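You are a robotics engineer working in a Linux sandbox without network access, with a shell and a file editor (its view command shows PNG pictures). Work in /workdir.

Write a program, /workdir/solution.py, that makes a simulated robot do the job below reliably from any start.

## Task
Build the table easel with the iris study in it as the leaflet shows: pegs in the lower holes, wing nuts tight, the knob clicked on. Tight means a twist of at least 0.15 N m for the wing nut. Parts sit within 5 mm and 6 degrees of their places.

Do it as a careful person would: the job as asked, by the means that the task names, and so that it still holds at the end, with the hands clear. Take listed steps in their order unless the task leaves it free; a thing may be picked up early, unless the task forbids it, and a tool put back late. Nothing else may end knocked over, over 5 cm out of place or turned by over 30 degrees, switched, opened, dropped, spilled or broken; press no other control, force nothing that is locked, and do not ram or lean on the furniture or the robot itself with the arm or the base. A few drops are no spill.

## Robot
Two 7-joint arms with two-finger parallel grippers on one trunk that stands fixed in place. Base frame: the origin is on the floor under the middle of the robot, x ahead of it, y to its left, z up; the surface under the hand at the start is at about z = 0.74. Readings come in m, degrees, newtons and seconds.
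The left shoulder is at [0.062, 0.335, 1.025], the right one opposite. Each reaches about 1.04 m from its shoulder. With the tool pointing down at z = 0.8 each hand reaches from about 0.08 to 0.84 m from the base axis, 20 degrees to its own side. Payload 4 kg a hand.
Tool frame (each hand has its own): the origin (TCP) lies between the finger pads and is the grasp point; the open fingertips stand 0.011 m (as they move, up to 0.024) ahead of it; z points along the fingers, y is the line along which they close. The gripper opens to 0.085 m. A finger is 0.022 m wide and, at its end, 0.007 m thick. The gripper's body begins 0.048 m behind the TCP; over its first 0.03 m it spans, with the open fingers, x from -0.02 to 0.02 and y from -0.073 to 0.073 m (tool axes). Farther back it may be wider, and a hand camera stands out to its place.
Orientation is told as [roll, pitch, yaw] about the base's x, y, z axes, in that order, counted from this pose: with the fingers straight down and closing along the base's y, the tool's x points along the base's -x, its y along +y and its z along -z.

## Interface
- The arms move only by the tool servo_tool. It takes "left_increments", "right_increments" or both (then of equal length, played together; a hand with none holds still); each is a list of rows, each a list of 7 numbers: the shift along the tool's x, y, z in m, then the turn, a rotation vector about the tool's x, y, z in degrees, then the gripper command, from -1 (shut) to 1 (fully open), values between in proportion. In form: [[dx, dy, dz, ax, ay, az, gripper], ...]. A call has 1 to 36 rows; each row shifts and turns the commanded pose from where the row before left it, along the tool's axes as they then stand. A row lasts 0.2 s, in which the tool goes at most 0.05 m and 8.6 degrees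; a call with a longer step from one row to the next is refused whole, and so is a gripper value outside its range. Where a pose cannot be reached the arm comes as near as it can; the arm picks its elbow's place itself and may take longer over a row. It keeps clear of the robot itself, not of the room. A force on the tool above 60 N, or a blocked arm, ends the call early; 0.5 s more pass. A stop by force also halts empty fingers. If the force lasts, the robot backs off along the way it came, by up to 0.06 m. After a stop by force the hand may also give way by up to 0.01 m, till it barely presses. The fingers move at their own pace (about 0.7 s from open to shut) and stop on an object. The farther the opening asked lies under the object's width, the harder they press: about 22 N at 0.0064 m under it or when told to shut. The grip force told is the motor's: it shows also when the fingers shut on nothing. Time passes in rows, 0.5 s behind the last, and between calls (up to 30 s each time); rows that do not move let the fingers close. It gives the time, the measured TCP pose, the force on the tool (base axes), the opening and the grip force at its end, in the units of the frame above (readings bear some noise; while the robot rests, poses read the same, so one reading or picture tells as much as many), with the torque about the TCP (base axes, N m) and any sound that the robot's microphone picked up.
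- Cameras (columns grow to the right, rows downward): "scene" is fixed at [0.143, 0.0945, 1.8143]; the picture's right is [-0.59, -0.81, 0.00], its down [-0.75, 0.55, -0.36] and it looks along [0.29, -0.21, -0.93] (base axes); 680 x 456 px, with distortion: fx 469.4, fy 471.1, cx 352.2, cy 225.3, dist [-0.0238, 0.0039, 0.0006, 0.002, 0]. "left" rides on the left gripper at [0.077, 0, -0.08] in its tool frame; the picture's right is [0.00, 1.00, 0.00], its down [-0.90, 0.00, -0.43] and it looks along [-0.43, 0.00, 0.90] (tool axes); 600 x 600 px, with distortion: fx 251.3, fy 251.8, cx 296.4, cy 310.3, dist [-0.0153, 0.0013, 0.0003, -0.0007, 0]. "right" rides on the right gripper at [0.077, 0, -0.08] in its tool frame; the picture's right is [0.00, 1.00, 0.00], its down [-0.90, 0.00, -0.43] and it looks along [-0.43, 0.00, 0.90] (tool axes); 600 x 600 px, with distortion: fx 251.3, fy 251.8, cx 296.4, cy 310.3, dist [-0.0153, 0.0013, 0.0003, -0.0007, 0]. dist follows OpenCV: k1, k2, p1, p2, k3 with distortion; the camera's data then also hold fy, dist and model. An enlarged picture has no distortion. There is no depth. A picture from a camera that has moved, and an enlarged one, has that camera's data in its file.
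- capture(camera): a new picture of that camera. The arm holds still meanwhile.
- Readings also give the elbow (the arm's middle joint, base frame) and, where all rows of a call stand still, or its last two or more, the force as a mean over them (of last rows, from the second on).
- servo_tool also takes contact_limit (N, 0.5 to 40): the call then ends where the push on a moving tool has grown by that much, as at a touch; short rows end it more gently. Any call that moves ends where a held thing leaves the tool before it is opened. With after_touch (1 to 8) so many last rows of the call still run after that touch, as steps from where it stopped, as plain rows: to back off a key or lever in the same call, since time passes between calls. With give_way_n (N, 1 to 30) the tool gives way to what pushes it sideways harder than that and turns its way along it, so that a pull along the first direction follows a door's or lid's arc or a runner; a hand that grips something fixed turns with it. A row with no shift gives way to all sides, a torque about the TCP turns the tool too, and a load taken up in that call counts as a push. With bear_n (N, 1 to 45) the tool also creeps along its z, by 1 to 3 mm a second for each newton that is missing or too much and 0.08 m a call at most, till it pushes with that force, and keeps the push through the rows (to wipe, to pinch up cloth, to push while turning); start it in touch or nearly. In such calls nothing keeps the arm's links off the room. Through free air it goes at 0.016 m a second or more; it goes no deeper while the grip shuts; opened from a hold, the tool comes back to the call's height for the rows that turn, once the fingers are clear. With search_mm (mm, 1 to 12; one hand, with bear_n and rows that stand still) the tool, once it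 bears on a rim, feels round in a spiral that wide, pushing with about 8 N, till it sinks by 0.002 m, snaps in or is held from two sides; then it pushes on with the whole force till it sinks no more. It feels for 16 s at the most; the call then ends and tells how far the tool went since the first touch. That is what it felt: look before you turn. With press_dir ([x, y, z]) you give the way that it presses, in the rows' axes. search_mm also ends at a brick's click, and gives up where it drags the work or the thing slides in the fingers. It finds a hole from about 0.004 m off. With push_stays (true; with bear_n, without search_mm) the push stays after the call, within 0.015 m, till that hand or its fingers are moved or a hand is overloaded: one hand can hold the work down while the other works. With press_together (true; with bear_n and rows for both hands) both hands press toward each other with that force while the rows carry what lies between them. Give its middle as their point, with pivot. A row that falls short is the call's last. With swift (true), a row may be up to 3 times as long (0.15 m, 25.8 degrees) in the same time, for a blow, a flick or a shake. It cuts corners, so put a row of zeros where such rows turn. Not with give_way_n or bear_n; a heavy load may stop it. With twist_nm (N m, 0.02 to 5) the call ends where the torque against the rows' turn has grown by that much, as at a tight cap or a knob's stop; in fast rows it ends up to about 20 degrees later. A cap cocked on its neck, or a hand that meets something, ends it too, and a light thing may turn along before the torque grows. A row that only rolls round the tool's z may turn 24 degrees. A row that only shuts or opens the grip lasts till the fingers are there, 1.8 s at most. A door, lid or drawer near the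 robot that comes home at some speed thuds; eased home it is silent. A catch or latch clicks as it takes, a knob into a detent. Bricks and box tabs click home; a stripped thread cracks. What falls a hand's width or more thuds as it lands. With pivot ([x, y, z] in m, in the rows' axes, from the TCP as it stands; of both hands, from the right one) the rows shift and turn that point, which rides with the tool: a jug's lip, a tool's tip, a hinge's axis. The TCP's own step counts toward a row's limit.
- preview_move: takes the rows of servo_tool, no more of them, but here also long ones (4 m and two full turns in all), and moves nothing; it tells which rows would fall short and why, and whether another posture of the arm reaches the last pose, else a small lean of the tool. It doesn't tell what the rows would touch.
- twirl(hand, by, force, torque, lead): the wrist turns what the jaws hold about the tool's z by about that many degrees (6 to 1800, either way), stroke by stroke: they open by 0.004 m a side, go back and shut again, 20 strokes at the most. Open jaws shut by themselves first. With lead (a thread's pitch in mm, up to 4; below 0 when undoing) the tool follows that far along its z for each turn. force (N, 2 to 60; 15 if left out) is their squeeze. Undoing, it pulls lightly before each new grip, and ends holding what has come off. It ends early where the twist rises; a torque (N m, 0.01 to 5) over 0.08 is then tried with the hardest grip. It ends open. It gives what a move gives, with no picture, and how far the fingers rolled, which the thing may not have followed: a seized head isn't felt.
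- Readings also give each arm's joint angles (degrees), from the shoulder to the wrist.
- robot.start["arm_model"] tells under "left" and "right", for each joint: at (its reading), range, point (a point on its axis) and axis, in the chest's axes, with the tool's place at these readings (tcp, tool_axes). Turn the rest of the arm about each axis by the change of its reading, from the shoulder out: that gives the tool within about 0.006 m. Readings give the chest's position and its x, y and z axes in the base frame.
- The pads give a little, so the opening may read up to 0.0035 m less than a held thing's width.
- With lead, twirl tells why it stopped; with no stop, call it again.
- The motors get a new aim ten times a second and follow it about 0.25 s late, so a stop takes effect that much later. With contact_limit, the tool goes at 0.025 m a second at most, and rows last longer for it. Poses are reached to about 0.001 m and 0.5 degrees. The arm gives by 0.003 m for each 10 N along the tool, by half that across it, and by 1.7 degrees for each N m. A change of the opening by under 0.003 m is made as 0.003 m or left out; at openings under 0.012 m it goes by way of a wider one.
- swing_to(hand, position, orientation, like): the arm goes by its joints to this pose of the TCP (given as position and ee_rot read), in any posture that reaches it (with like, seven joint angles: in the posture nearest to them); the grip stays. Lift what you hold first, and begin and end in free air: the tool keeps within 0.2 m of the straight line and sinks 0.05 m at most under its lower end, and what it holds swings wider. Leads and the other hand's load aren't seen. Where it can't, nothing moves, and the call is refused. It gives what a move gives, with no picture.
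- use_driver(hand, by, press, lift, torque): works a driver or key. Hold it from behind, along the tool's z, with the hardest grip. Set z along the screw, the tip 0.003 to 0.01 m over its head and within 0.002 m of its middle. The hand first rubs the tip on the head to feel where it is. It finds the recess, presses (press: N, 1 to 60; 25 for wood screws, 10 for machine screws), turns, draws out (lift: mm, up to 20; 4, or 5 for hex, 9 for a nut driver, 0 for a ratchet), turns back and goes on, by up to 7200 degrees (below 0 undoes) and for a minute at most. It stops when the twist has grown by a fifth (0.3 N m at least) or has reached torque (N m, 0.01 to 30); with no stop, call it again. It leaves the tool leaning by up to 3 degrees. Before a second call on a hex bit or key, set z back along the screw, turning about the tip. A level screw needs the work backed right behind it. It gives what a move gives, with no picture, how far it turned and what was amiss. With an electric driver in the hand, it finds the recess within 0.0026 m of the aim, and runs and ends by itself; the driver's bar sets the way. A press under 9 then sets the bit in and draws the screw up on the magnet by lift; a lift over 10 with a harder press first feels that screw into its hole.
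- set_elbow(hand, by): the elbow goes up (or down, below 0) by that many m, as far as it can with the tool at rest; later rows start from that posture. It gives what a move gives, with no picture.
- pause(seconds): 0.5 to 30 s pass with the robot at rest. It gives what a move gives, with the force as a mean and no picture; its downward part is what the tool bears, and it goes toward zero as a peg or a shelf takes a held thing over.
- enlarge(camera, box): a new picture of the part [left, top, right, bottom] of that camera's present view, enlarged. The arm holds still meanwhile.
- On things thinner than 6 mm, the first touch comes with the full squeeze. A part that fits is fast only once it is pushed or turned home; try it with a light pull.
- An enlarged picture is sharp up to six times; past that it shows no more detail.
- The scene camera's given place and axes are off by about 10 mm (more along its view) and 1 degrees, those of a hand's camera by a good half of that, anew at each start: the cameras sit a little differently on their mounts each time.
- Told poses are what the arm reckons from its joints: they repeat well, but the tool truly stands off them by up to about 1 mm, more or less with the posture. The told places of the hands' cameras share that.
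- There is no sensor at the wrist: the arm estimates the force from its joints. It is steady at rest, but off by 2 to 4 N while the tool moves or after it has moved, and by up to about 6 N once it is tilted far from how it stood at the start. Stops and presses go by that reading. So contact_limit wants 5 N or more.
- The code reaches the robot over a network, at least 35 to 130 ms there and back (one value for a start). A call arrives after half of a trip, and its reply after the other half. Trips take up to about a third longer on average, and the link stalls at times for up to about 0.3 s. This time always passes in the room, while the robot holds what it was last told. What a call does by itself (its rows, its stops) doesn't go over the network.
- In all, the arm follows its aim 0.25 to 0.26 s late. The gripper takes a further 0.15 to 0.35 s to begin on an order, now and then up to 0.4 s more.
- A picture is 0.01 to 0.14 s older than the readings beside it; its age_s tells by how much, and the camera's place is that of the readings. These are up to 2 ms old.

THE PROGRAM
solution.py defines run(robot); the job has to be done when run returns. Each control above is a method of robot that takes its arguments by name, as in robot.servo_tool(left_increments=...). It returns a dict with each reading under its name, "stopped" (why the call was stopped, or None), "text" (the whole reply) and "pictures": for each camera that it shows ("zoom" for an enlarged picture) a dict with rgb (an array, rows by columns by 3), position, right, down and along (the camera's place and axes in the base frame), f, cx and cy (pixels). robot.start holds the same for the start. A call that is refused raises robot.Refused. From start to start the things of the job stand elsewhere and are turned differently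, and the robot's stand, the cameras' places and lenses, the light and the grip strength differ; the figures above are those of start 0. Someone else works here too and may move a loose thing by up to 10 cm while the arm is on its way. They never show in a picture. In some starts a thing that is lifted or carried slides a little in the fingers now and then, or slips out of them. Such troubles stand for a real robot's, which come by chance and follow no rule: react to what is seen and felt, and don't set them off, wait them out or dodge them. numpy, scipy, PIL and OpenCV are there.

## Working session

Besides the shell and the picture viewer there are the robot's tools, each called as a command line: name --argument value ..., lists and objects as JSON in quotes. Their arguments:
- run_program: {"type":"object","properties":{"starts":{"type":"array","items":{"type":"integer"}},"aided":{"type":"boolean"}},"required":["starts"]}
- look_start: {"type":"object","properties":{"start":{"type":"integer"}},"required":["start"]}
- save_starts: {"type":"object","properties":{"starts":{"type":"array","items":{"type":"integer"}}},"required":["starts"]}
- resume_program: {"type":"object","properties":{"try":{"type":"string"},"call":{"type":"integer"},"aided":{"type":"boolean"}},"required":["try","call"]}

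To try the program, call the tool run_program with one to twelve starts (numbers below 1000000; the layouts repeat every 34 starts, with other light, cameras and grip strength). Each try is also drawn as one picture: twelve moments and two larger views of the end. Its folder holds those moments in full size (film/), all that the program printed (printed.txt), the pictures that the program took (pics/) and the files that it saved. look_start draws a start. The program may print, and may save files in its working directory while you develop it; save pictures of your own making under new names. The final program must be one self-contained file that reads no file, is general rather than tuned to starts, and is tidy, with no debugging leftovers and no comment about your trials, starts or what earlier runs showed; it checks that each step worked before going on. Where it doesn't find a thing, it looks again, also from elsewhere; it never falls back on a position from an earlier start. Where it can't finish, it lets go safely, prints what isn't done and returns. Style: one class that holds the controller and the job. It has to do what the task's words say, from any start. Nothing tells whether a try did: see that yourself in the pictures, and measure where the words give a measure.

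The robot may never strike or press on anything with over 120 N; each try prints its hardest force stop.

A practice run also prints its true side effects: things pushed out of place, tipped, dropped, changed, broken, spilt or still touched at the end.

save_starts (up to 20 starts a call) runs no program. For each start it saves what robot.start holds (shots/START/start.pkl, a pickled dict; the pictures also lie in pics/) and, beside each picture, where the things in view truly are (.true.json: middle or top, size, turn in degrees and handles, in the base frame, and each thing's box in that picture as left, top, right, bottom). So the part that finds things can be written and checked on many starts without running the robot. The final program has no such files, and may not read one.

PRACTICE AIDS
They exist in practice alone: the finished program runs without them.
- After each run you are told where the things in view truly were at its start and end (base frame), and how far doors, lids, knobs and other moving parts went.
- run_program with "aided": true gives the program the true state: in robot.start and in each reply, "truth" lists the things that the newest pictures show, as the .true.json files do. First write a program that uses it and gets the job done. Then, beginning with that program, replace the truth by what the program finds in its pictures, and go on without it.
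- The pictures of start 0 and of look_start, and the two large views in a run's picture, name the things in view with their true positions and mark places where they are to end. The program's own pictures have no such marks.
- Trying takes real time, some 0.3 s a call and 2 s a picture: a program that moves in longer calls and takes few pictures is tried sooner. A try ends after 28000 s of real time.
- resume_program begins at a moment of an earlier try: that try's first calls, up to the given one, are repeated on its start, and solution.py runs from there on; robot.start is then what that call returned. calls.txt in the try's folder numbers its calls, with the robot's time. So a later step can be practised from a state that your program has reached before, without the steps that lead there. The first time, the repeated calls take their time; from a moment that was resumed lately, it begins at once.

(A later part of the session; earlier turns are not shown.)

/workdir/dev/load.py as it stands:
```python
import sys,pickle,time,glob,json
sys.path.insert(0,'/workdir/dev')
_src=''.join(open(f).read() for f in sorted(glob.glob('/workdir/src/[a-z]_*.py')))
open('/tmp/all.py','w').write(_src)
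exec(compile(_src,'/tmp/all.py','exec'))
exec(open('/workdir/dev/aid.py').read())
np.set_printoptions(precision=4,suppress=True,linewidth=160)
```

```bash
cd /workdir && cat dev/oracle.py dev/aid.py dev/log.py
```

```text
exec(open('/workdir/dev/load.py').read())
import traceback
class Kin(FakeRobot):
    def __init__(s,n):
        super().__init__(n); s.r={k:v for k,v in s.start.items() if k!='pictures'}; s.r['text']=''; s.r['stopped']=None
        s.arm={h:make_arm(s.start['arm_model'][h],np.array(s.start['chest position'])) for h in('left','right')}
        s.T={h:pose_from_reading(s.r[h+'_position'],s.r[h+'_ee_rot']) for h in s.arm}; s.width=0; s.rolled=0; s.t=0; s.swings=0; s.short=0; s.calls=0
    def out(s,h):
        s.r[h+'_position']=s.T[h][:3,3].tolist(); s.r[h+'_ee_rot']=angles_of(s.T[h]); s.r['time']=s.t; s.calls+=1; return dict(s.r)
    def servo_tool(s,**a):
        h='left' if 'left_increments' in a else 'right'; rows=a[h+'_increments']; P=[]; assert 0<len(rows)<=36
        for r in rows:
            assert np.linalg.norm(r[:3])<=.05 and np.linalg.norm(r[3:6])<=(24 if not any(r[:5]) else 8.6) and abs(r[6])<=1,r
            s.T[h]=s.T[h]@nudge([*r[:3],*np.radians(r[3:6])]); P.append(s.T[h]); s.t+=max(.2,np.linalg.norm(r[:3])/.025*('contact_limit' in a))
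        s.t+=.7
        if not any(any(r[:5]) for r in rows): p=[np.array(s.r[h+'_joint angles'])+np.eye(7)[6]*s.arm[h].signs[6]*sum(r[5] for r in rows)]
        else: p=track(s.arm[h],np.array(s.r[h+'_joint angles']),P)
        if p is None:
            s.short+=1; print('      !! short',h,tdesc(P[-1]),np.round(s.r[h+'_joint angles']),[f.name for f in traceback.extract_stack()[-7:-3]])
            Q=postures(s.arm[h],P[-1][None])[0]; c=np.abs(np.nan_to_num(Q,nan=999)-s.r[h+'_joint angles']).max(1); q=Q[c.argmin()] if c.min()<500 else np.array(s.r[h+'_joint angles'])
        else: q=p[-1]
        s.r[h+'_joint angles']=q.tolist(); o=(rows[-1][6]+1)/2*.085
        s.r[h+'_opening']=max(o,s.width if h==s.wh else 0)
        if abs(o-.017)<1e-6 and rows[0][5]>0: s.rolled+=sum(r[5] for r in rows)
        s.r[h+'_gripper_force']=max(0,(s.rolled-2000)/10)
        s.r['text']='heard: snap' if o==0 and not s.width else ''
        return s.out(h)
    wh=None
    def swing_to(s,hand,position,orientation,like):
        s.T[hand]=pose_from_reading(position,orientation); s.r[hand+'_joint angles']=like; s.t+=5; s.swings+=1; return s.out(hand)
class Oracle(EaselBuilder):
    verbose=True
    def survey(s):
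        T=true_parts(s.n)
        s.fixtures['unseen'] = placed(block((250, 1500), 3000, (0, 940))[None], np.eye(4))[0]
        for h in s.hands: h.rest=s.resting_place(h)
        s.scene.blockers=[(CHEST[None],np.eye(4),0.)]+[b for h in s.hands for b in as_blockers(s.arm_boxes(h),-.008)]
        ok=s.read_room(s.scene)
        for h in s.hands: s.park(h)
        del s.fixtures['unseen']
        for p in s.parts:
            i=next((i for i,t in enumerate(T) if t.name==p.name),None)
            if i is None: print('NO TRUTH',p.name); raise SystemExit
            p.pose=T.pop(i).pose; p.last=None
        s.fixtures['rack']=placed(RACK[None],s.parts[13].pose)[0]
    def picture(s,hand,points=None,margin=12): s.robot.t+=.2; return Record(tool=s.tool(hand) if hand else None,hand=hand)
    def look_over(s,h,p): pass
    def glance(s): pass
    def check_hold(s,h,around=None): return Record()
    def refit(s,*a): return Record(count=100,share=1)
    def measure(s,m,*a): s.meas+=1
    def is_seated(s,v): return True
    def see_from_above(s,h,p,d): return .202
    def review(s): s.unsure=False
    meas=0
    def pick(s,m):
        s.log.append(f"{m.part.name}{'' if m.step else '>'}:{m.hand.name[0]}{m.cost:.1f}")
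        if s.verbose: print(f'   t={s.robot.t:.0f}',m.part.name,m.hand.name,'seat' if m.step else 'stage',round(m.cost,2),tdesc(m.part.pose@m.tool),'|',tdesc(m.goal@m.tool),'cpu',round(time.time()-s.t0,1))
        s.robot.width=0; s.m=m; super().pick(m)
    def shove(s,m):
        s.log.append(f"{m.part.name}~:{m.hand.name[0]}{m.cost:.1f}")
        if s.verbose: print('   shove',m.part.name,m.hand.name,m.cost,tdesc(m.way[1]),tdesc(m.way[2]),'cpu',round(time.time()-s.t0,1))
        super().shove(m); m.part.pose=m.goal; m.part.last=None
    def set_jaws(s,h,o):
        s.robot.wh=h.name; s.robot.width=s.m.width if o==0 and sys._getframe(1).f_code.co_name=='pick' else 0
        super().set_jaws(h,o)
    def tighten(s,n): s.robot.rolled=0; super().tighten(n); s.robot.rolled=0
    def peek(s,m):
        k=np.linalg.eigvalsh(s.insight(m,m.hand.aim)); n=s.meas; super().peek(m); s.log[-1]+='*'*(s.meas-n)
        if s.verbose: print('        insight',k.round(1).ravel(),'peeks',s.meas-n)
    def rehearse(s,b):
        r=super().rehearse(b)
        if s.verbose: print('      site',s.site[:2,3],round(heading(s.site[:3,0])),round(r[0],1),'budget',round(b,1))
        return r
if __name__=='__main__':
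    for n in map(int,sys.argv[1].split(',')):
        s=Oracle(Kin(n)); s.n=n; s.t0=time.time(); s.log=[]; s.verbose=len(sys.argv)>2
        try: s.build(); s.finish()
        except SystemExit: continue
        print(f'== {n} site {s.site[:2,3].round(2)} {heading(s.site[:3,0]):.0f} t={s.robot.t:.0f} calls={s.robot.calls} swings={s.robot.swings} short={s.robot.short} cpu={time.time()-s.t0:.0f}',' '.join(s.log),flush=True)

# ---- dev aids
import json,pickle,time,os
TRUE_NAMES={'weighted easel sole':'sole','easel foot':'foot','easel upright':'upright','ledge peg':'peg','picture ledge':'ledge','top rail':'rail','easel mast':'mast','iris study':'study','picture clamp':'clamp','brush trough':'trough','wing nut':'nut','mast knob':'knob'}
def true_things(s):
    t={}
    for c in ('scene','left','right'):
        for k in json.load(open(f'/workdir/shots/{s}/pics/000_{c}.true.json'))['things']:
            t[(k['name'],tuple(k['centre']))]=k
    return list(t.values())
def true_pose(k):
    n=TRUE_NAMES[k['name']]; R=turn('z',k['yaw'])
    if k['tilt']>45: R=R@(turn('y',-90) if n=='mast' else turn('x',-90 if n=='upright' else 90))
    T=R.copy(); T[:3,3]=np.array(k['centre'])-R[:3,:3]@KINDS[n].form.middle
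    T[2,3]+=.74+.006*(n=='study')-apply(T,corners(KINDS[n].form.bounds))[:,2].min()
    return n,T
def true_parts(s):
    return [Record(name=n,sort=KINDS[n],pose=T,step=None) for n,T in map(true_pose,true_things(s))]
class FakeRobot:
    class Refused(Exception): pass
    def __init__(s,n): s.start=pickle.load(open(f'/workdir/shots/{n}/start.pkl','rb'))
def tdesc(T):
    return f"({T[0,3]:.3f},{T[1,3]:.3f},{T[2,3]:.3f}) tilt {np.degrees(np.arccos(np.clip(-T[2,2],-1,1))):.0f} dir {heading(T[:3,2]):.0f} camup {T[2,0]:.1f}"
def draw_fit(view,items,result=None,label=''):
    im=view.image[:,:,::-1].copy()
    for form,T,oth in items:
        s=edge_samples(view,form,T,oth,gap=5)
        if not len(s.uv): continue
        off,st=edge_matches(view,s,2); ok=((np.abs(off)<1.5)&(st>0)).any(1)
        for u,k in zip(s.uv,ok): cv2.circle(im,tuple(np.round(u*16).astype(int)),14,(0,255,0) if k else (255,0,255),-1,cv2.LINE_AA,4)
    cv2.putText(im,label,(4,im.shape[0]-6),0,.5,(0,255,255),1)
    return im
class _P(pickle.Pickler):
    def persistent_id(s,o):
        if type(o) is Record:
            for k,v in KINDS.items():
                if o is v: return ('kind',k)
                if o is v.form: return ('form',k)
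            for i,v in enumerate(LEAFLET):
                if o is v: return ('step',i)
        if o is s.owner: return ('self',0)
class _U(pickle.Unpickler):
    def persistent_load(s,p): return {'kind':lambda k:KINDS[k],'form':lambda k:KINDS[k].form,'step':lambda i:LEAFLET[i],'self':lambda _:s.owner}[p[0]](p[1])
def dump_state(owner,f,extra=None):
    d={k:v for k,v in vars(owner).items() if k not in('robot','reply')}; d['reply']={k:v for k,v in owner.reply.items() if k not in('pictures','truth')}
    for v in [d.get('scene')]+[h.lens for h in d['hands']]:
        if hasattr(v,'slopes'): del v.slopes
    with open(f,'wb') as o: p=_P(o); p.owner=owner; p.dump((d,extra))
def load_state(owner,f):
    with open(f,'rb') as o: u=_U(o); u.owner=owner; d,extra=u.load()
    vars(owner).update(d); return extra

import traceback,sys
np.set_printoptions(suppress=True,linewidth=220)
_fit=fit
LAST=[None]; T0=time.time()
def fit(arrange,spread,reaches,others,start=None):
    r=_fit(arrange,spread,reaches,others,start); r.sights=[(v,cam,f,T,others(k,v)) for k,v,cam,f,T in arrange(r.numbers)]; LAST[0]=r; return r
_Base=EaselBuilder
class EaselBuilder(_Base):
    calls=0; truth=(); resumed=False
    def __init__(s,robot):
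        if 'arm_model' in robot.start and len(robot.start.get('pictures',{}))==3 and robot.start['time']<.1: super().__init__(robot)
        else:
            load_state(s,open('/workdir/dev/resume.txt').read().strip()); s.robot=robot; s.resumed=True
            if 'left_position' in robot.start: s.reply=robot.start
    def survey(s):
        if s.resumed: s.resumed=False; return
        try: s.tb(super().survey)
        finally:
            s.log('survey done; missing',[p.name for p in s.missing()],'mounts',*[np.r_[h.mount[:3,3]*1e3,np.degrees(rotation_vector(h.mount[:3,:3]))] for h in s.hands])
    def log(s,*a):
        print(f"[{s.reply['time']:.0f} #{s.calls}]",*[np.round(x,2) if isinstance(x,(np.ndarray,float)) else x for x in a])
    def call(s,control,**a):
        s.calls+=1; r=super().call(control,**a)
        if 'truth' in r: s.truth=r['truth']; s.watch()
        extra=[l for l in r['text'].split('\n') if not l.startswith(('left_','right_','chest','time','left joints','right joints'))]
        if control not in('enlarge','capture') and (r['stopped'] or 'heard' in r['text'] or 'short' in r['text']):
            h=s.hands['right_increments' in a or a.get('hand')=='right']
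            s.log('    call',control,[f.name for f in traceback.extract_stack()[-6:-1] if f.name not in('call','follow','go')][-3:],'F',s.reading(h,'force'),str(r['stopped'])[:70],re.findall('heard:[^\n]*',r['text']),[l[:200] for l in extra if 'short' in l])
        return r
    def watch(s):
        if s.site is None or s.done<6: return
        s.pegs=getattr(s,'pegs',{})
        for k in s.truth:
            if k['name'] in('ledge peg','picture ledge'):
                c=apply(inverse(s.site),k['centre'])*1e3; key=k['name'],k['name']=='ledge peg' and c[0]>0
                v=np.r_[c,(k['yaw']-heading(s.site[:3,0])+90)%180-90,k['tilt']]
                if 55<c[2]<90 and abs(c[1])<30 and (key not in s.pegs or abs(v[2]-s.pegs[key][2])>.9 or abs(v[3:]-s.pegs[key][3:]).max()>2.5):
                    s.pegs[key]=v; s.log('    TRUE',k['name'],v.round(1))
    def draw(s,r,tag):
        views={id(v):v for v,*_ in r.sights}
        for i,v in enumerate(views.values()):
            old=v.pose; v.pose=next(c for vv,c,*_ in r.sights if vv is v)
            cv2.imwrite(f'f{s.calls:04d}_{tag}{i or ""}.jpg',draw_fit(v,[(f,T,o) for vv,_,f,T,o in r.sights if vv is v],label=f'{tag} t={s.reply["time"]:.0f} n={r.count} {r.share:.2f}'),[cv2.IMWRITE_JPEG_QUALITY,88]); v.pose=old
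    def terr(s,p):
        c=s.centre(p); T=[(np.array(k['centre'])-c) for k in s.truth if TRUE_NAMES.get(k['name'])==p.name]
        return min(T,key=np.linalg.norm)*1e3 if T else ''
    def advance(s):
        dump_state(s,f'state{s.calls}.pkl'); t=time.process_time()
        try: super().advance()
        except Trouble: raise
        except Exception: traceback.print_exc(file=sys.stdout); raise
    def choose_site(s):
        t=time.process_time(); super().choose_site(); s.log('site',s.site[:2,3],heading(s.site[:3,0]),'done',s.done,'cpu',time.process_time()-t)
    def plan(s):
        t=time.process_time(); m=super().plan()
        if m.tool is None: s.log('PLAN shove',m.part.name,m.hand.name,float(m.cost),tdesc(m.way[1]),tdesc(m.way[2])); return m
        s.log('PLAN',s.done,m.part.name,m.hand.name,'seat' if m.step else 'stage',float(m.cost),'w',round(m.width*1e3),tdesc(m.part.pose@m.tool),'|',tdesc(m.goal@m.tool),'cpu',time.process_time()-t); return m
    def rated(s,name,pose,views,sag=0.,without=None):
        g=super().rated(name,pose,views,sag,without); who=sys._getframe(1).f_code.co_name
        if sys._getframe(3).f_code.co_name=='look_over' or sys._getframe(2).f_code.co_name=='look_over' and who!='verify':
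            g.fit=LAST[0]; g.was=pose; s.gs.append(g)
        elif who=='verify':
            s.vs.append(f"{name} {g.mark:.2f}" if g.sighted else f"({name} {g.share:.2f})")
        return g
    def likeliest(s,p,views,sag=0.):
        s.gs=[]; g=super().likeliest(p,views,sag)
        if s.gs: s.log('  look',p.name,'mark',g.mark,g.sighted,'share',float(g.share),'scores',[round(x.score) for x in s.gs],'up',g.pose[2,:3],'moved',(g.pose-g.was)[:2,3]*1e3,apart(g.pose,g.was)[1],'true',s.terr(g)); s.draw(g.fit,'look_'+p.name)
        return g
    def verify(s,view,parts,least):
        s.vs=[]; super().verify(view,parts,least)
        if parts: s.log('  verify',view.camera,', '.join(s.vs))
    def detect(s,view,views,least,any_way=False,sag=0.):
        before=s.missing(); t=time.process_time(); super().detect(view,views,least,any_way,sag)
        new=[p for p in before if p.pose is not None]
        if before and (new or any_way): s.log('  detect',view.camera,least,[(p.name,np.round(s.centre(p),3).tolist()) for p in new],'cpu',time.process_time()-t)
    def lose(s,p):
        if sys._getframe(1).f_code.co_name!='survey': s.log('  LOSE',p.name,sys._getframe(1).f_code.co_name)
        super().lose(p)
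    def calibrate(s,views,rough):
        r=super().calibrate(views,rough); s.log('calibrate',r.count,float(r.share)); return r
    def check_hold(s,h,*a):
        old=h.hold; v=super().check_hold(h,*a); d=old@inverse(h.hold); d=h.hold@inverse(old)
        s.log('  hold',bool(v),s.rr.count,float(s.rr.share),'slid',(apply(h.hold,h.load.sort.form.middle)-apply(old,h.load.sort.form.middle))*1e3,np.degrees(rotation_vector(d[:3,:3])),'true',s.terr(h.load)); s.draw(s.rr,'hold_'+h.load.name); return v
    def refit(s,views,parts,*a):
        s.rr=super().refit(views,parts,*a)
        if sys._getframe(1).f_code.co_name not in('check_hold','see_from_above'): s.log('  easel',s.rr.count,float(s.rr.share),s.rr.numbers*1e3); s.draw(s.rr,'easel')
        return s.rr
    def measure(s,m,*a):
        r=super().measure(m,*a); off=inverse(s.target(m.step)@m.step.seat@m.turn)@m.part.pose; R=(m.step.seat@m.turn)[:3,:3]
        s.log('  meas',sys._getframe(1).f_code.co_name,'off',R@off[:3,3]*1e3,R@np.degrees(rotation_vector(off[:3,:3])),'part',np.array(r.seen[id(m.part)]),'mates',*[np.array(r.seen[id(s.parts[n])]) for n,_ in m.step.mates],'F',s.reading(m.hand,'force')); s.draw(r,'meas_'+m.part.name); return r
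    def peek(s,m):
        s.log('  insight',np.linalg.eigvalsh(s.insight(m,m.hand.aim)).ravel()); super().peek(m)
    def push(s,h,pose):
        left=super().push(h,pose)
        if left>.0015: s.log('  push',sys._getframe(1).f_code.co_name,'left',left*1e3,'F',s.reading(h,'force'))
        return left
    def is_seated(s,views):
        ok=super().is_seated(views); p=s.built()[-1]; st=LEAFLET[s.done-1]; d=inverse(s.site@st.seat)@p.pose
        s.log('  seated',ok,p.name,np.array(LAST[0].seen[id(p)]),st.seat[:3,:3]@d[:3,3]*1e3,np.degrees(rotation_vector(d[:3,:3])),'true',s.terr(p)); s.draw(LAST[0],'seated_'+p.name); return ok
    def see_from_above(s,h,p):
        try: z=super().see_from_above(h,p); s.log('  above',p.name,np.array(LAST[0].seen[id(p)]),z*1e3,LAST[0].numbers[:4]*1e3,'true',s.terr(p)); return z
        finally: s.draw(LAST[0],'above_'+p.name)
    def twist(s,h,rows,**o):
        st=super().twist(h,rows,**o)
        s.log('    twist',round(st[0]),'q7',float(s.joints(h)[6]),'sq',float(s.reading(h,'gripper_force')),'open',float(s.reading(h,'opening'))*1e3,'T',s.reading(h,'wrist_torque')); return st
    def follow(s,h,poses,**o):
        st=super().follow(h,poses,**o); d,a=apart(s.tool(h),poses[-1])
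        if not st and (d>.003 or a>2): s.log('    OFF',[f.name for f in traceback.extract_stack()[-5:-1]],d*1e3,a,'F',s.reading(h,'force'),s.joints(h),s.reply['text'].split('\n')[0][:200])
        return st
    def swing(s,h,pose,joints,splits=2):
        s.log('    swing',splits,h.name,np.round(s.joints(h)),'->',np.round(joints),'load' if h.load else ''); super().swing(h,pose,joints,splits)
    def tb(s,f,*a):
        try: return f(*a)
        except Trouble: raise
        except Exception: traceback.print_exc(file=sys.stdout); raise
    def review(s): s.log('REVIEW'); s.tb(super().review)
    def back_off(s): s.tb(super().back_off)
    def finish(s):
        dump_state(s,f'state{s.calls}.pkl'); super().finish(); s.log('END cpu',time.process_time(),'wall',time.time()-T0,'MB',__import__('resource').getrusage(0).ru_maxrss//1024)
```

```bash
cd /workdir && cat src/a_geom.py src/b_arm.py
```

```text
"""Builds the table easel with the iris study in it, step by step as the leaflet shows.

Every part is known by its shape. The shapes are fitted to the pictures to tell where the
parts lie, how they sit in the fingers and where they have to go. Poses are 4 x 4 matrices,
lengths are in metres (in the drawings of the parts in millimetres), angles in degrees.
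"""
import itertools
import re
from types import SimpleNamespace as Record

import cv2
import numpy as np
from scipy import ndimage
from scipy.spatial.transform import Rotation

MM = 0.001
UP = np.array([0.0, 0.0, 1.0])


# ---------------------------------------------------------------- poses

def unit(v):
    v = np.asarray(v, float)
    return v / np.maximum(np.linalg.norm(v, axis=-1, keepdims=True), 1e-12)


def frame(rotation=None, position=(0, 0, 0)):
    pose = np.eye(4)
    if rotation is not None:
        pose[:3, :3] = rotation
    pose[:3, 3] = position
    return pose


def shift(x=0.0, y=0.0, z=0.0):
    return frame(None, (x, y, z))


def turn(axis, angle):
    axis = np.eye(3)['xyz'.index(axis)] if isinstance(axis, str) else unit(axis)
    return frame(cv2.Rodrigues(axis * np.radians(angle))[0])


def nudge(six):
    """The pose of a small shift and a rotation vector (radians)."""
    return frame(cv2.Rodrigues(np.asarray(six[3:], float))[0], six[:3])


def inverse(pose):
    return frame(pose[:3, :3].T, -pose[:3, :3].T @ pose[:3, 3])


def rigid(pose):
    """The pose, rid of rounding errors."""
    return frame(Rotation.from_matrix(pose[:3, :3]).as_matrix(), pose[:3, 3])


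def apply(pose, points):
    return np.asarray(points, float) @ pose[:3, :3].T + pose[:3, 3]


def rotation_vector(rotation):
    return Rotation.from_matrix(rotation).as_rotvec()


def apart(a, b):
    """Distance and angle between two poses."""
    return (float(np.linalg.norm(a[:3, 3] - b[:3, 3])),
            float(np.degrees(np.linalg.norm(rotation_vector(a[:3, :3].T @ b[:3, :3])))))


def between(a, b, share):
    spin = rotation_vector(a[:3, :3].T @ b[:3, :3]) * share
    return frame(a[:3, :3] @ cv2.Rodrigues(spin)[0], a[:3, 3] + share * (b[:3, 3] - a[:3, 3]))


def moved(pose, offset):
    return frame(pose[:3, :3], pose[:3, 3] + offset)


def about(point, motion):
    """The motion, carried out about a point."""
    return shift(*point) @ motion @ shift(*(-np.asarray(point)))


def heading(v):
    return float(np.degrees(np.arctan2(v[1], v[0])))


FINGERS_DOWN = np.diag([-1.0, 1.0, -1.0])


def pose_from_reading(position, angles):
    return frame(Rotation.from_euler('xyz', angles, degrees=True).as_matrix() @ FINGERS_DOWN, position)


def angles_of(pose):
    m = pose[:3, :3] @ FINGERS_DOWN
    pitch = np.arctan2(-m[2, 0], np.hypot(m[0, 0], m[1, 0]))
    if np.hypot(m[0, 0], m[1, 0]) < 1e-6:
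        return np.degrees([0.0, pitch, np.arctan2(-m[0, 1], m[1, 1])]).tolist()
    return np.degrees([np.arctan2(m[2, 1], m[2, 2]), pitch, np.arctan2(m[1, 0], m[0, 0])]).tolist()


# ---------------------------------------------------------------- shapes

def block(x, y, z):
    """A box by its extents in mm; a single number is a width about the middle."""
    return np.array([(-e / 2, e / 2) if np.isscalar(e) else e for e in (x, y, z)], float) * MM


def carve(blocks, cuts):
    """The solid boxes and the edges (start, end, two face normals, convex) of blocks less cuts."""
    grid = [np.unique(np.round([b[a] for b in (*blocks, *cuts)], 9)) for a in range(3)]
    middles = np.stack(np.meshgrid(*[(g[1:] + g[:-1]) / 2 for g in grid], indexing='ij'), -1)
    filled = np.zeros(middles.shape[:3], bool)
    for group, value in ((blocks, True), (cuts, False)):
        for b in group:
            filled[((middles > b[:, 0]) & (middles < b[:, 1])).all(-1)] = value
    edges = []
    for a in range(3):
        b, c = (a + 1) % 3, (a + 2) % 3
        cells = np.pad(filled.transpose(a, b, c), ((0, 0), (1, 1), (1, 1)))
        for j, k in itertools.product(range(len(grid[b])), range(len(grid[c]))):
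            at = 0
            for quad, run in itertools.groupby(tuple(q.ravel()) for q in cells[:, j:j + 2, k:k + 2]):
                length = len(list(run))
                if sum(quad) % 2:
                    convex = sum(quad) == 1
                    odd = np.array(divmod(quad.index(convex), 2)) * 2 - 1
                    ends = np.zeros((2, 3))
                    ends[:, a], ends[:, b], ends[:, c] = grid[a][[at, at + length]], grid[b][j], grid[c][k]
                    sign = -1 if convex else 1
                    edges.append((*ends, sign * odd[0] * np.eye(3)[b], sign * odd[1] * np.eye(3)[c], convex))
                at += length
    solids, left = [], filled.copy()
    while left.any():
        low = np.argwhere(left)[0]
        high = low + 1
        for a, grow in itertools.product((2, 1, 0), (1, -1)):
            while True:
                trial = np.array([low, high])
                trial[int(grow > 0), a] += grow
                if trial.min() < 0 or trial[1, a] > filled.shape[a] or not filled[tuple(map(slice, *trial))].all():
                    break
                low, high = trial
        left[tuple(map(slice, low, high))] = False
        solids.append([(grid[a][low[a]], grid[a][high[a]]) for a in range(3)])
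    return [np.array(s) for s in solids], edges


def ring(centre, axis, radius, cap, hole=False, convex=True, sides=32):
    """The edges of a circle (mm) about an axis; cap tells which way its flat face looks."""
    e = np.roll(np.eye(3), -axis, 0)
    angles = np.arange(2 * sides + 1) * np.pi / sides
    out = np.cos(angles)[:, None] * e[1] + np.sin(angles)[:, None] * e[2]
    points = (np.array(centre) + out * radius / np.cos(np.pi / sides)) * MM
    return [(points[i], points[i + 2], cap * e[0], out[i + 1] * (-1 if hole else 1), convex)
            for i in range(0, 2 * sides, 2)]


def plate(outline, thickness):
    """The edges of a counter-clockwise outline in the x-z plane (mm) that is so thick along y."""
    edges = []
    for (x0, z0), (x1, z1) in zip(outline, outline[1:]):
        out = unit([z1 - z0, 0, x0 - x1])
        for side in (-1, 1):
            y = side * thickness / 2
            edges.append((np.array([x0, y, z0]) * MM, np.array([x1, y, z1]) * MM, np.array([0, side, 0]), out, True))
    return edges


def shape(blocks=(), cuts=(), rods=(), lines=(), extra=(), fillet=0.0, contours=()):
    """A shape of carved blocks, upright rods (x, y, from z, to z, radius), more edges and more boxes.

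    contours are edges so round that they only show as a part of the outline.
    """
    solids, edges = carve(blocks, cuts) if blocks else ([], [])
    radii = [fillet * MM * e[4] for e in edges] + [0.0] * (len(lines) + len(contours))
    edges = [*edges, *lines, *contours]
    rods = np.array(rods, float).reshape(-1, 5) * MM
    around = [np.array([(x - r, x + r), (y - r, y + r), (z0, z1)]) for x, y, z0, z1, r in rods]
    inside = [b.mean(1, keepdims=True) + (b - b.mean(1, keepdims=True)) * [[0.72], [0.72], [1]] for b in around]
    hull = np.array([*blocks, *around, *extra])
    start, end, first, second, convex = (np.array([e[i] for e in edges]) for i in range(5))
    bounds = np.stack([hull[:, :, 0].min(0), hull[:, :, 1].max(0)], 1)
    return Record(start=start, end=end, first=first.astype(float), second=second.astype(float), convex=convex,
                  radius=np.array(radii), rods=rods, solids=np.array(solids + inside), hull=hull,
                  body=np.array([*solids, *around, *extra]),
                  sharp=np.arange(len(edges)) < len(edges) - len(contours), bounds=bounds, middle=bounds.mean(1))


def corners(box):
    return np.array(list(itertools.product(*box)))


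# ---------------------------------------------------------------- the arms

def spins(axis, angles):
    """Rotation matrices about y or z, for an array of angles in radians."""
    c, s, zero, one = np.cos(angles), np.sin(angles), np.zeros_like(angles), np.ones_like(angles)
    rows = (c, zero, s, zero, one, zero, -s, zero, c) if axis == 'y' else (c, -s, zero, s, c, zero, zero, zero, one)
    return np.stack(rows, -1).reshape(np.shape(angles) + (3, 3))


def make_arm(model, chest):
    """The arm's measures when it stands straight up, its joints turning about z and y by turns."""
    back, points, axes = np.eye(4), [], []
    for at, point, axis in zip(model['at'], model['point'], model['axis']):
        points.append(apply(back, point))
        axes.append(back[:3, :3] @ axis)
        back = about(points[-1], turn(axes[-1], -at)) @ back
    tool = back @ frame(np.array(model['tool_axes']).T, model['tcp'])
    tool[:3, :3] = np.round(tool[:3, :3])
    return Record(shoulder=chest + (points[0][0], points[0][1], points[1][2]), range=np.array(model['range'], float),
                  signs=np.sign([a[2 - i % 2] for i, a in enumerate(axes)]), tool=tool[:3, :3],
                  offsets=(points[2][1] - points[0][1], points[4][1] - points[2][1]),
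                  lengths=(points[3][2] - points[1][2], points[5][2] - points[3][2], tool[2, 3] - points[5][2]))


def forward(arm, joints):
    """Tool poses, elbows and wrists for an array of joint angles."""
    q = np.radians(np.asarray(joints, float) * arm.signs)
    upper = spins('z', q[..., 0]) @ spins('y', q[..., 1])
    rolled = upper @ spins('z', q[..., 2])
    fore = rolled @ spins('y', q[..., 3])
    hand = fore @ spins('z', q[..., 4]) @ spins('y', q[..., 5]) @ spins('z', q[..., 6])
    elbow = arm.shoulder + upper @ (0, arm.offsets[0], arm.lengths[0])
    wrist = elbow + rolled[..., 1] * arm.offsets[1] + fore[..., 2] * arm.lengths[1]
    pose = np.zeros(q.shape[:-1] + (4, 4))
    pose[..., :3, :3], pose[..., :3, 3], pose[..., 3, 3] = hand @ arm.tool, wrist + hand[..., 2] * arm.lengths[2], 1
    return pose, elbow, wrist


ARM_ROLLS = np.arange(-120.0, 121.0, 20.0)


def postures(arm, poses, rolls=ARM_ROLLS):
    """Joint angles [pose, posture, joint] for each roll of the upper arm and both ways of the wrist; NaN if none."""
    (a, b), (upper, fore, hand) = arm.offsets, arm.lengths
    to = (poses[:, :3, 3] - poses[:, :3, 2] * hand - arm.shoulder)[:, None]
    q3 = np.radians(rolls * arm.signs[2])[None] + np.zeros((len(poses), 1))
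    c3, s3 = np.cos(q3), np.sin(q3)
    with np.errstate(invalid='ignore'):
        rest = (to ** 2).sum(2) - a * a - b * b - upper ** 2 - fore ** 2 - 2 * a * b * c3
        q4 = np.arctan2(a * s3, upper) + arm.signs[3] * np.arccos(rest / (2 * fore * np.hypot(upper, a * s3)))
        x, y = fore * np.sin(q4) * c3 - b * s3, a + fore * np.sin(q4) * s3 + b * c3
        z = upper + fore * np.cos(q4)
        q2 = np.arccos(to[..., 2] / np.hypot(x, z)) - np.arctan2(x, z)
    q1 = np.arctan2(to[..., 1], to[..., 0]) - np.arctan2(y, np.cos(q2) * x + np.sin(q2) * z)
    base = spins('z', q1) @ spins('y', q2) @ spins('z', q3) @ spins('y', q4)
    m = base.swapaxes(-1, -2) @ (poses[:, None, :3, :3] @ arm.tool.T)
    q5, q7 = np.arctan2(m[..., 1, 2], m[..., 0, 2]), np.arctan2(m[..., 2, 1], -m[..., 2, 0])
    q6 = np.arccos(np.clip(m[..., 2, 2], -1, 1))
    q = np.concatenate([np.stack([q1, q2, q3, q4, q5, q6, q7], -1),
                        np.stack([q1, q2, q3, q4, q5 + np.pi, -q6, q7 + np.pi], -1)], 1)
    return (np.degrees(q) * arm.signs + 180) % 360 - 180


def strain(arm, joints):
    """What a posture costs: little with the elbow up and the joints far from their ends, infinite beyond them."""
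    q = np.nan_to_num(joints)
    room = np.minimum(q - arm.range[:, 0], arm.range[:, 1] - q)
    swing, lift = (np.radians(q[..., i] * arm.signs[i]) for i in (0, 1))
    inward = -arm.lengths[0] * np.sin(lift) * np.sin(swing) * np.sign(arm.shoulder[1])
    cost = ((np.maximum(25 - room, 0) / 20) ** 2).sum(-1) + (np.maximum(35 - q[..., 3], 0) / 20) ** 2
    cost += (np.maximum(25 - np.abs(q[..., 5]), 0) / 15) ** 2 + (np.maximum(15 - np.abs(q[..., 1]), 0) / 15) ** 2
    cost += (q[..., 2] / 110) ** 2 + 0.3 * (q[..., 5] < 0) + (np.maximum(inward - 0.22, 0) / 0.1) ** 2
    cost += (np.maximum(0.08 - arm.lengths[0] * np.cos(lift), 0) / 0.1) ** 2
    usable = np.isfinite(joints).all(-1) & (room > 4).all(-1) & (q[..., 3] > 12) & (np.abs(q[..., 0]) < 130)
    return np.where(usable, cost, np.inf)


def track(arm, joints, poses):
    """The joint angles along the poses when the joints move as little as they can; None where they can't follow."""
    path = []
    for pose in poses:
        for _ in range(8):
            tools = forward(arm, joints + np.vstack([np.zeros(7), 0.01 * np.eye(7)]))[0]
            tools = np.concatenate([tools, pose[None]])
            spin = tools[1:, :3, :3] @ tools[0, :3, :3].T
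            change = np.hstack([tools[1:, :3, 3] - tools[0, :3, 3],
                                0.15 * (spin[:, [2, 0, 1], [1, 2, 0]] - spin[:, [1, 2, 0], [2, 0, 1]])])
            if np.linalg.norm(change[7]) < 0.001:
                break
            slope = change[:7].T / 0.01
            joints = joints + slope.T @ np.linalg.solve(slope @ slope.T + 2e-8 * np.eye(6), change[7])
        else:
            return None
        if (joints < arm.range[:, 0] + 2).any() or (joints > arm.range[:, 1] - 2).any():
            return None
        path.append(joints)


def straight(start, end, pace=0.04, spin=7.5):
    """Poses on the straight way from one pose to another, so many metres and degrees apart at the most."""
    distance, angle = apart(start, end)
    count = int(max(np.ceil(distance / pace - 1e-6), np.ceil(angle / spin - 1e-6), 1))
    return [between(start, end, (i + 1) / count) for i in range(count)]


def by_joints(arm, start, end):
    """Joint angles on the straight way between two postures, so close that the tool takes one row for each."""
    tools = forward(arm, np.linspace(start, end, 41))[0]
    cosines = (np.einsum('nij,nij->n', tools[1:, :3, :3], tools[:-1, :3, :3]) - 1) / 2
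    rows = np.maximum(np.linalg.norm(np.diff(tools[:, :3, 3], axis=0), axis=1) / 0.045,
                      np.degrees(np.arccos(np.clip(cosines, -1, 1))) / 8)
    rows = np.cumsum(np.append(0, np.maximum(rows, np.abs(end - start).max() / 40 / 12) + 1e-6))
    shares = np.interp(np.linspace(0, rows[-1], int(rows[-1]) + 2)[1:], rows, np.linspace(0, 1, 41))
    return start + shares[:, None] * (end - start)


# ---------------------------------------------------------------- keeping clear

def fingertip(opening):
    """How far the fingertips stand ahead of the TCP."""
    return 0.0243 - 0.057 + np.sqrt(0.057 ** 2 - (opening / 2 - 0.005) ** 2)


def hand_boxes(opening, wider=0.0):
    """The hand in its tool frame: the pads, the fingers' backs, knuckles and links, the body, camera and wrist.

    The fingers' boxes also hold them when they are opened so much wider.
    """
    inner, outer = opening / 2 / MM, (opening + wider) / 2 / MM
    tip, root = fingertip(opening) / MM, fingertip(opening + wider) / MM - 38
    finger = [(22, (inner, outer + 7), (root, tip)), (17, (inner + 7, outer + 14), (root, tip - 6)),
              (40, (inner + 1, outer + 34), (root - 20, tip - 38)),
              (40, (min(inner + 1, 20), 71 + outer / 7), (-93, -39))]
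    return np.array([block(x, sorted((side * y[0], side * y[1])), z) for x, y, z in finger for side in (-1, 1)]
                    + [block(46, 88, (-104, -45)), block(82, 82, (-255, -98)), block((-59, -30), 40, (-126, -80)),
                       block((60, 105), 40, (-122, -76)), block((35, 70), 18, (-132, -98)),
                       block((30, 83), 96, (-177, -133)), block(110, 110, (-365, -255))])


def placed(boxes, poses):
    """Boxes at each of the poses as [pose, box, 5, 3]: three axes, the middle and the half sizes."""
    poses = np.reshape(poses, (-1, 4, 4))
    out = np.empty((len(poses), boxes.shape[-3], 5, 3))
    out[:, :, :3] = poses[:, None, :3, :3].swapaxes(-1, -2)
    out[:, :, 3] = boxes.mean(-1) @ poses[:, :3, :3].swapaxes(-1, -2) + poses[:, None, :3, 3]
    out[:, :, 4] = (boxes[..., 1] - boxes[..., 0]) / 2
    return out


def hull_at(sort, pose):
    return placed(sort.form.hull, pose)[0]


def grown(boxes, by):
    boxes = boxes.copy()
    boxes[..., 4, :] += by
    return boxes


def as_blockers(boxes, slack):
    """Placed boxes as things that block a view: each with its extents, its pose and how much smaller it counts."""
    return [(np.stack([-box[4], box[4]], 1)[None], frame(box[:3].T, box[3]), slack) for box in boxes]


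def link_boxes(arm, joints):
    """Boxes round the upper arm and the forearm, for each posture."""
    _, elbow, wrist = forward(arm, np.reshape(joints, (-1, 7)))
    ends = [np.broadcast_to(arm.shoulder, elbow.shape), elbow, wrist]
    out = np.empty((len(elbow), 2, 5, 3))
    for i, radius in enumerate((0.06, 0.052)):
        along = unit(ends[i + 1] - ends[i])
        side = unit(np.cross(along, (0.01, 0.02, 1.0)))
        out[:, i, 0], out[:, i, 1], out[:, i, 2] = side, np.cross(along, side), along
        out[:, i, 3], out[:, i, 4] = (ends[i] + ends[i + 1]) / 2 + 0.02 * along, radius
        out[:, i, 4, 2] = np.linalg.norm(ends[i + 1] - ends[i], axis=1) / 2 + 0.03
    return out


def clearance(movers, fixed, far=0.05):
    """For each set of moving boxes, a lower bound of its distance to the fixed boxes; below 0 where they overlap."""
    least = np.full(len(movers), far)
    if not len(fixed) or not len(movers):
        return least
    radius = np.linalg.norm(movers[..., 4, :], axis=-1)
    local = (movers[..., 3, :].reshape(-1, 3) @ fixed[:, :3].reshape(-1, 3).T).reshape(radius.shape + (-1, 3))
    outside = np.maximum(np.abs(local - np.einsum('nij,nj->ni', fixed[:, :3], fixed[:, 3])) - fixed[:, 4], 0)
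    k, m, n = np.nonzero((outside ** 2).sum(-1) < (radius[..., None] + far) ** 2)
    a, b = movers[k, m], fixed[n]
    axes = np.concatenate([a[:, :3], b[:, :3], np.cross(a[:, :3, None], b[:, None, :3]).reshape(-1, 9, 3)], 1)
    length = np.linalg.norm(axes, axis=2)
    gap = np.abs(axes @ (a[:, 3] - b[:, 3])[..., None])
    for box in (a, b):
        gap = gap - np.abs(axes @ box[:, :3].swapaxes(1, 2)) @ box[:, 4, :, None]
    np.minimum.at(least, k, np.where(length > 1e-3, gap[..., 0] / np.maximum(length, 1e-3), -1).max(1, initial=-1))
    return least


def lowest(movers):
    """The height of the lowest corner of each set of boxes."""
    return (movers[..., 3, 2] - (np.abs(movers[..., :3, 2]) * movers[..., 4, :]).sum(-1)).min(-1)
```

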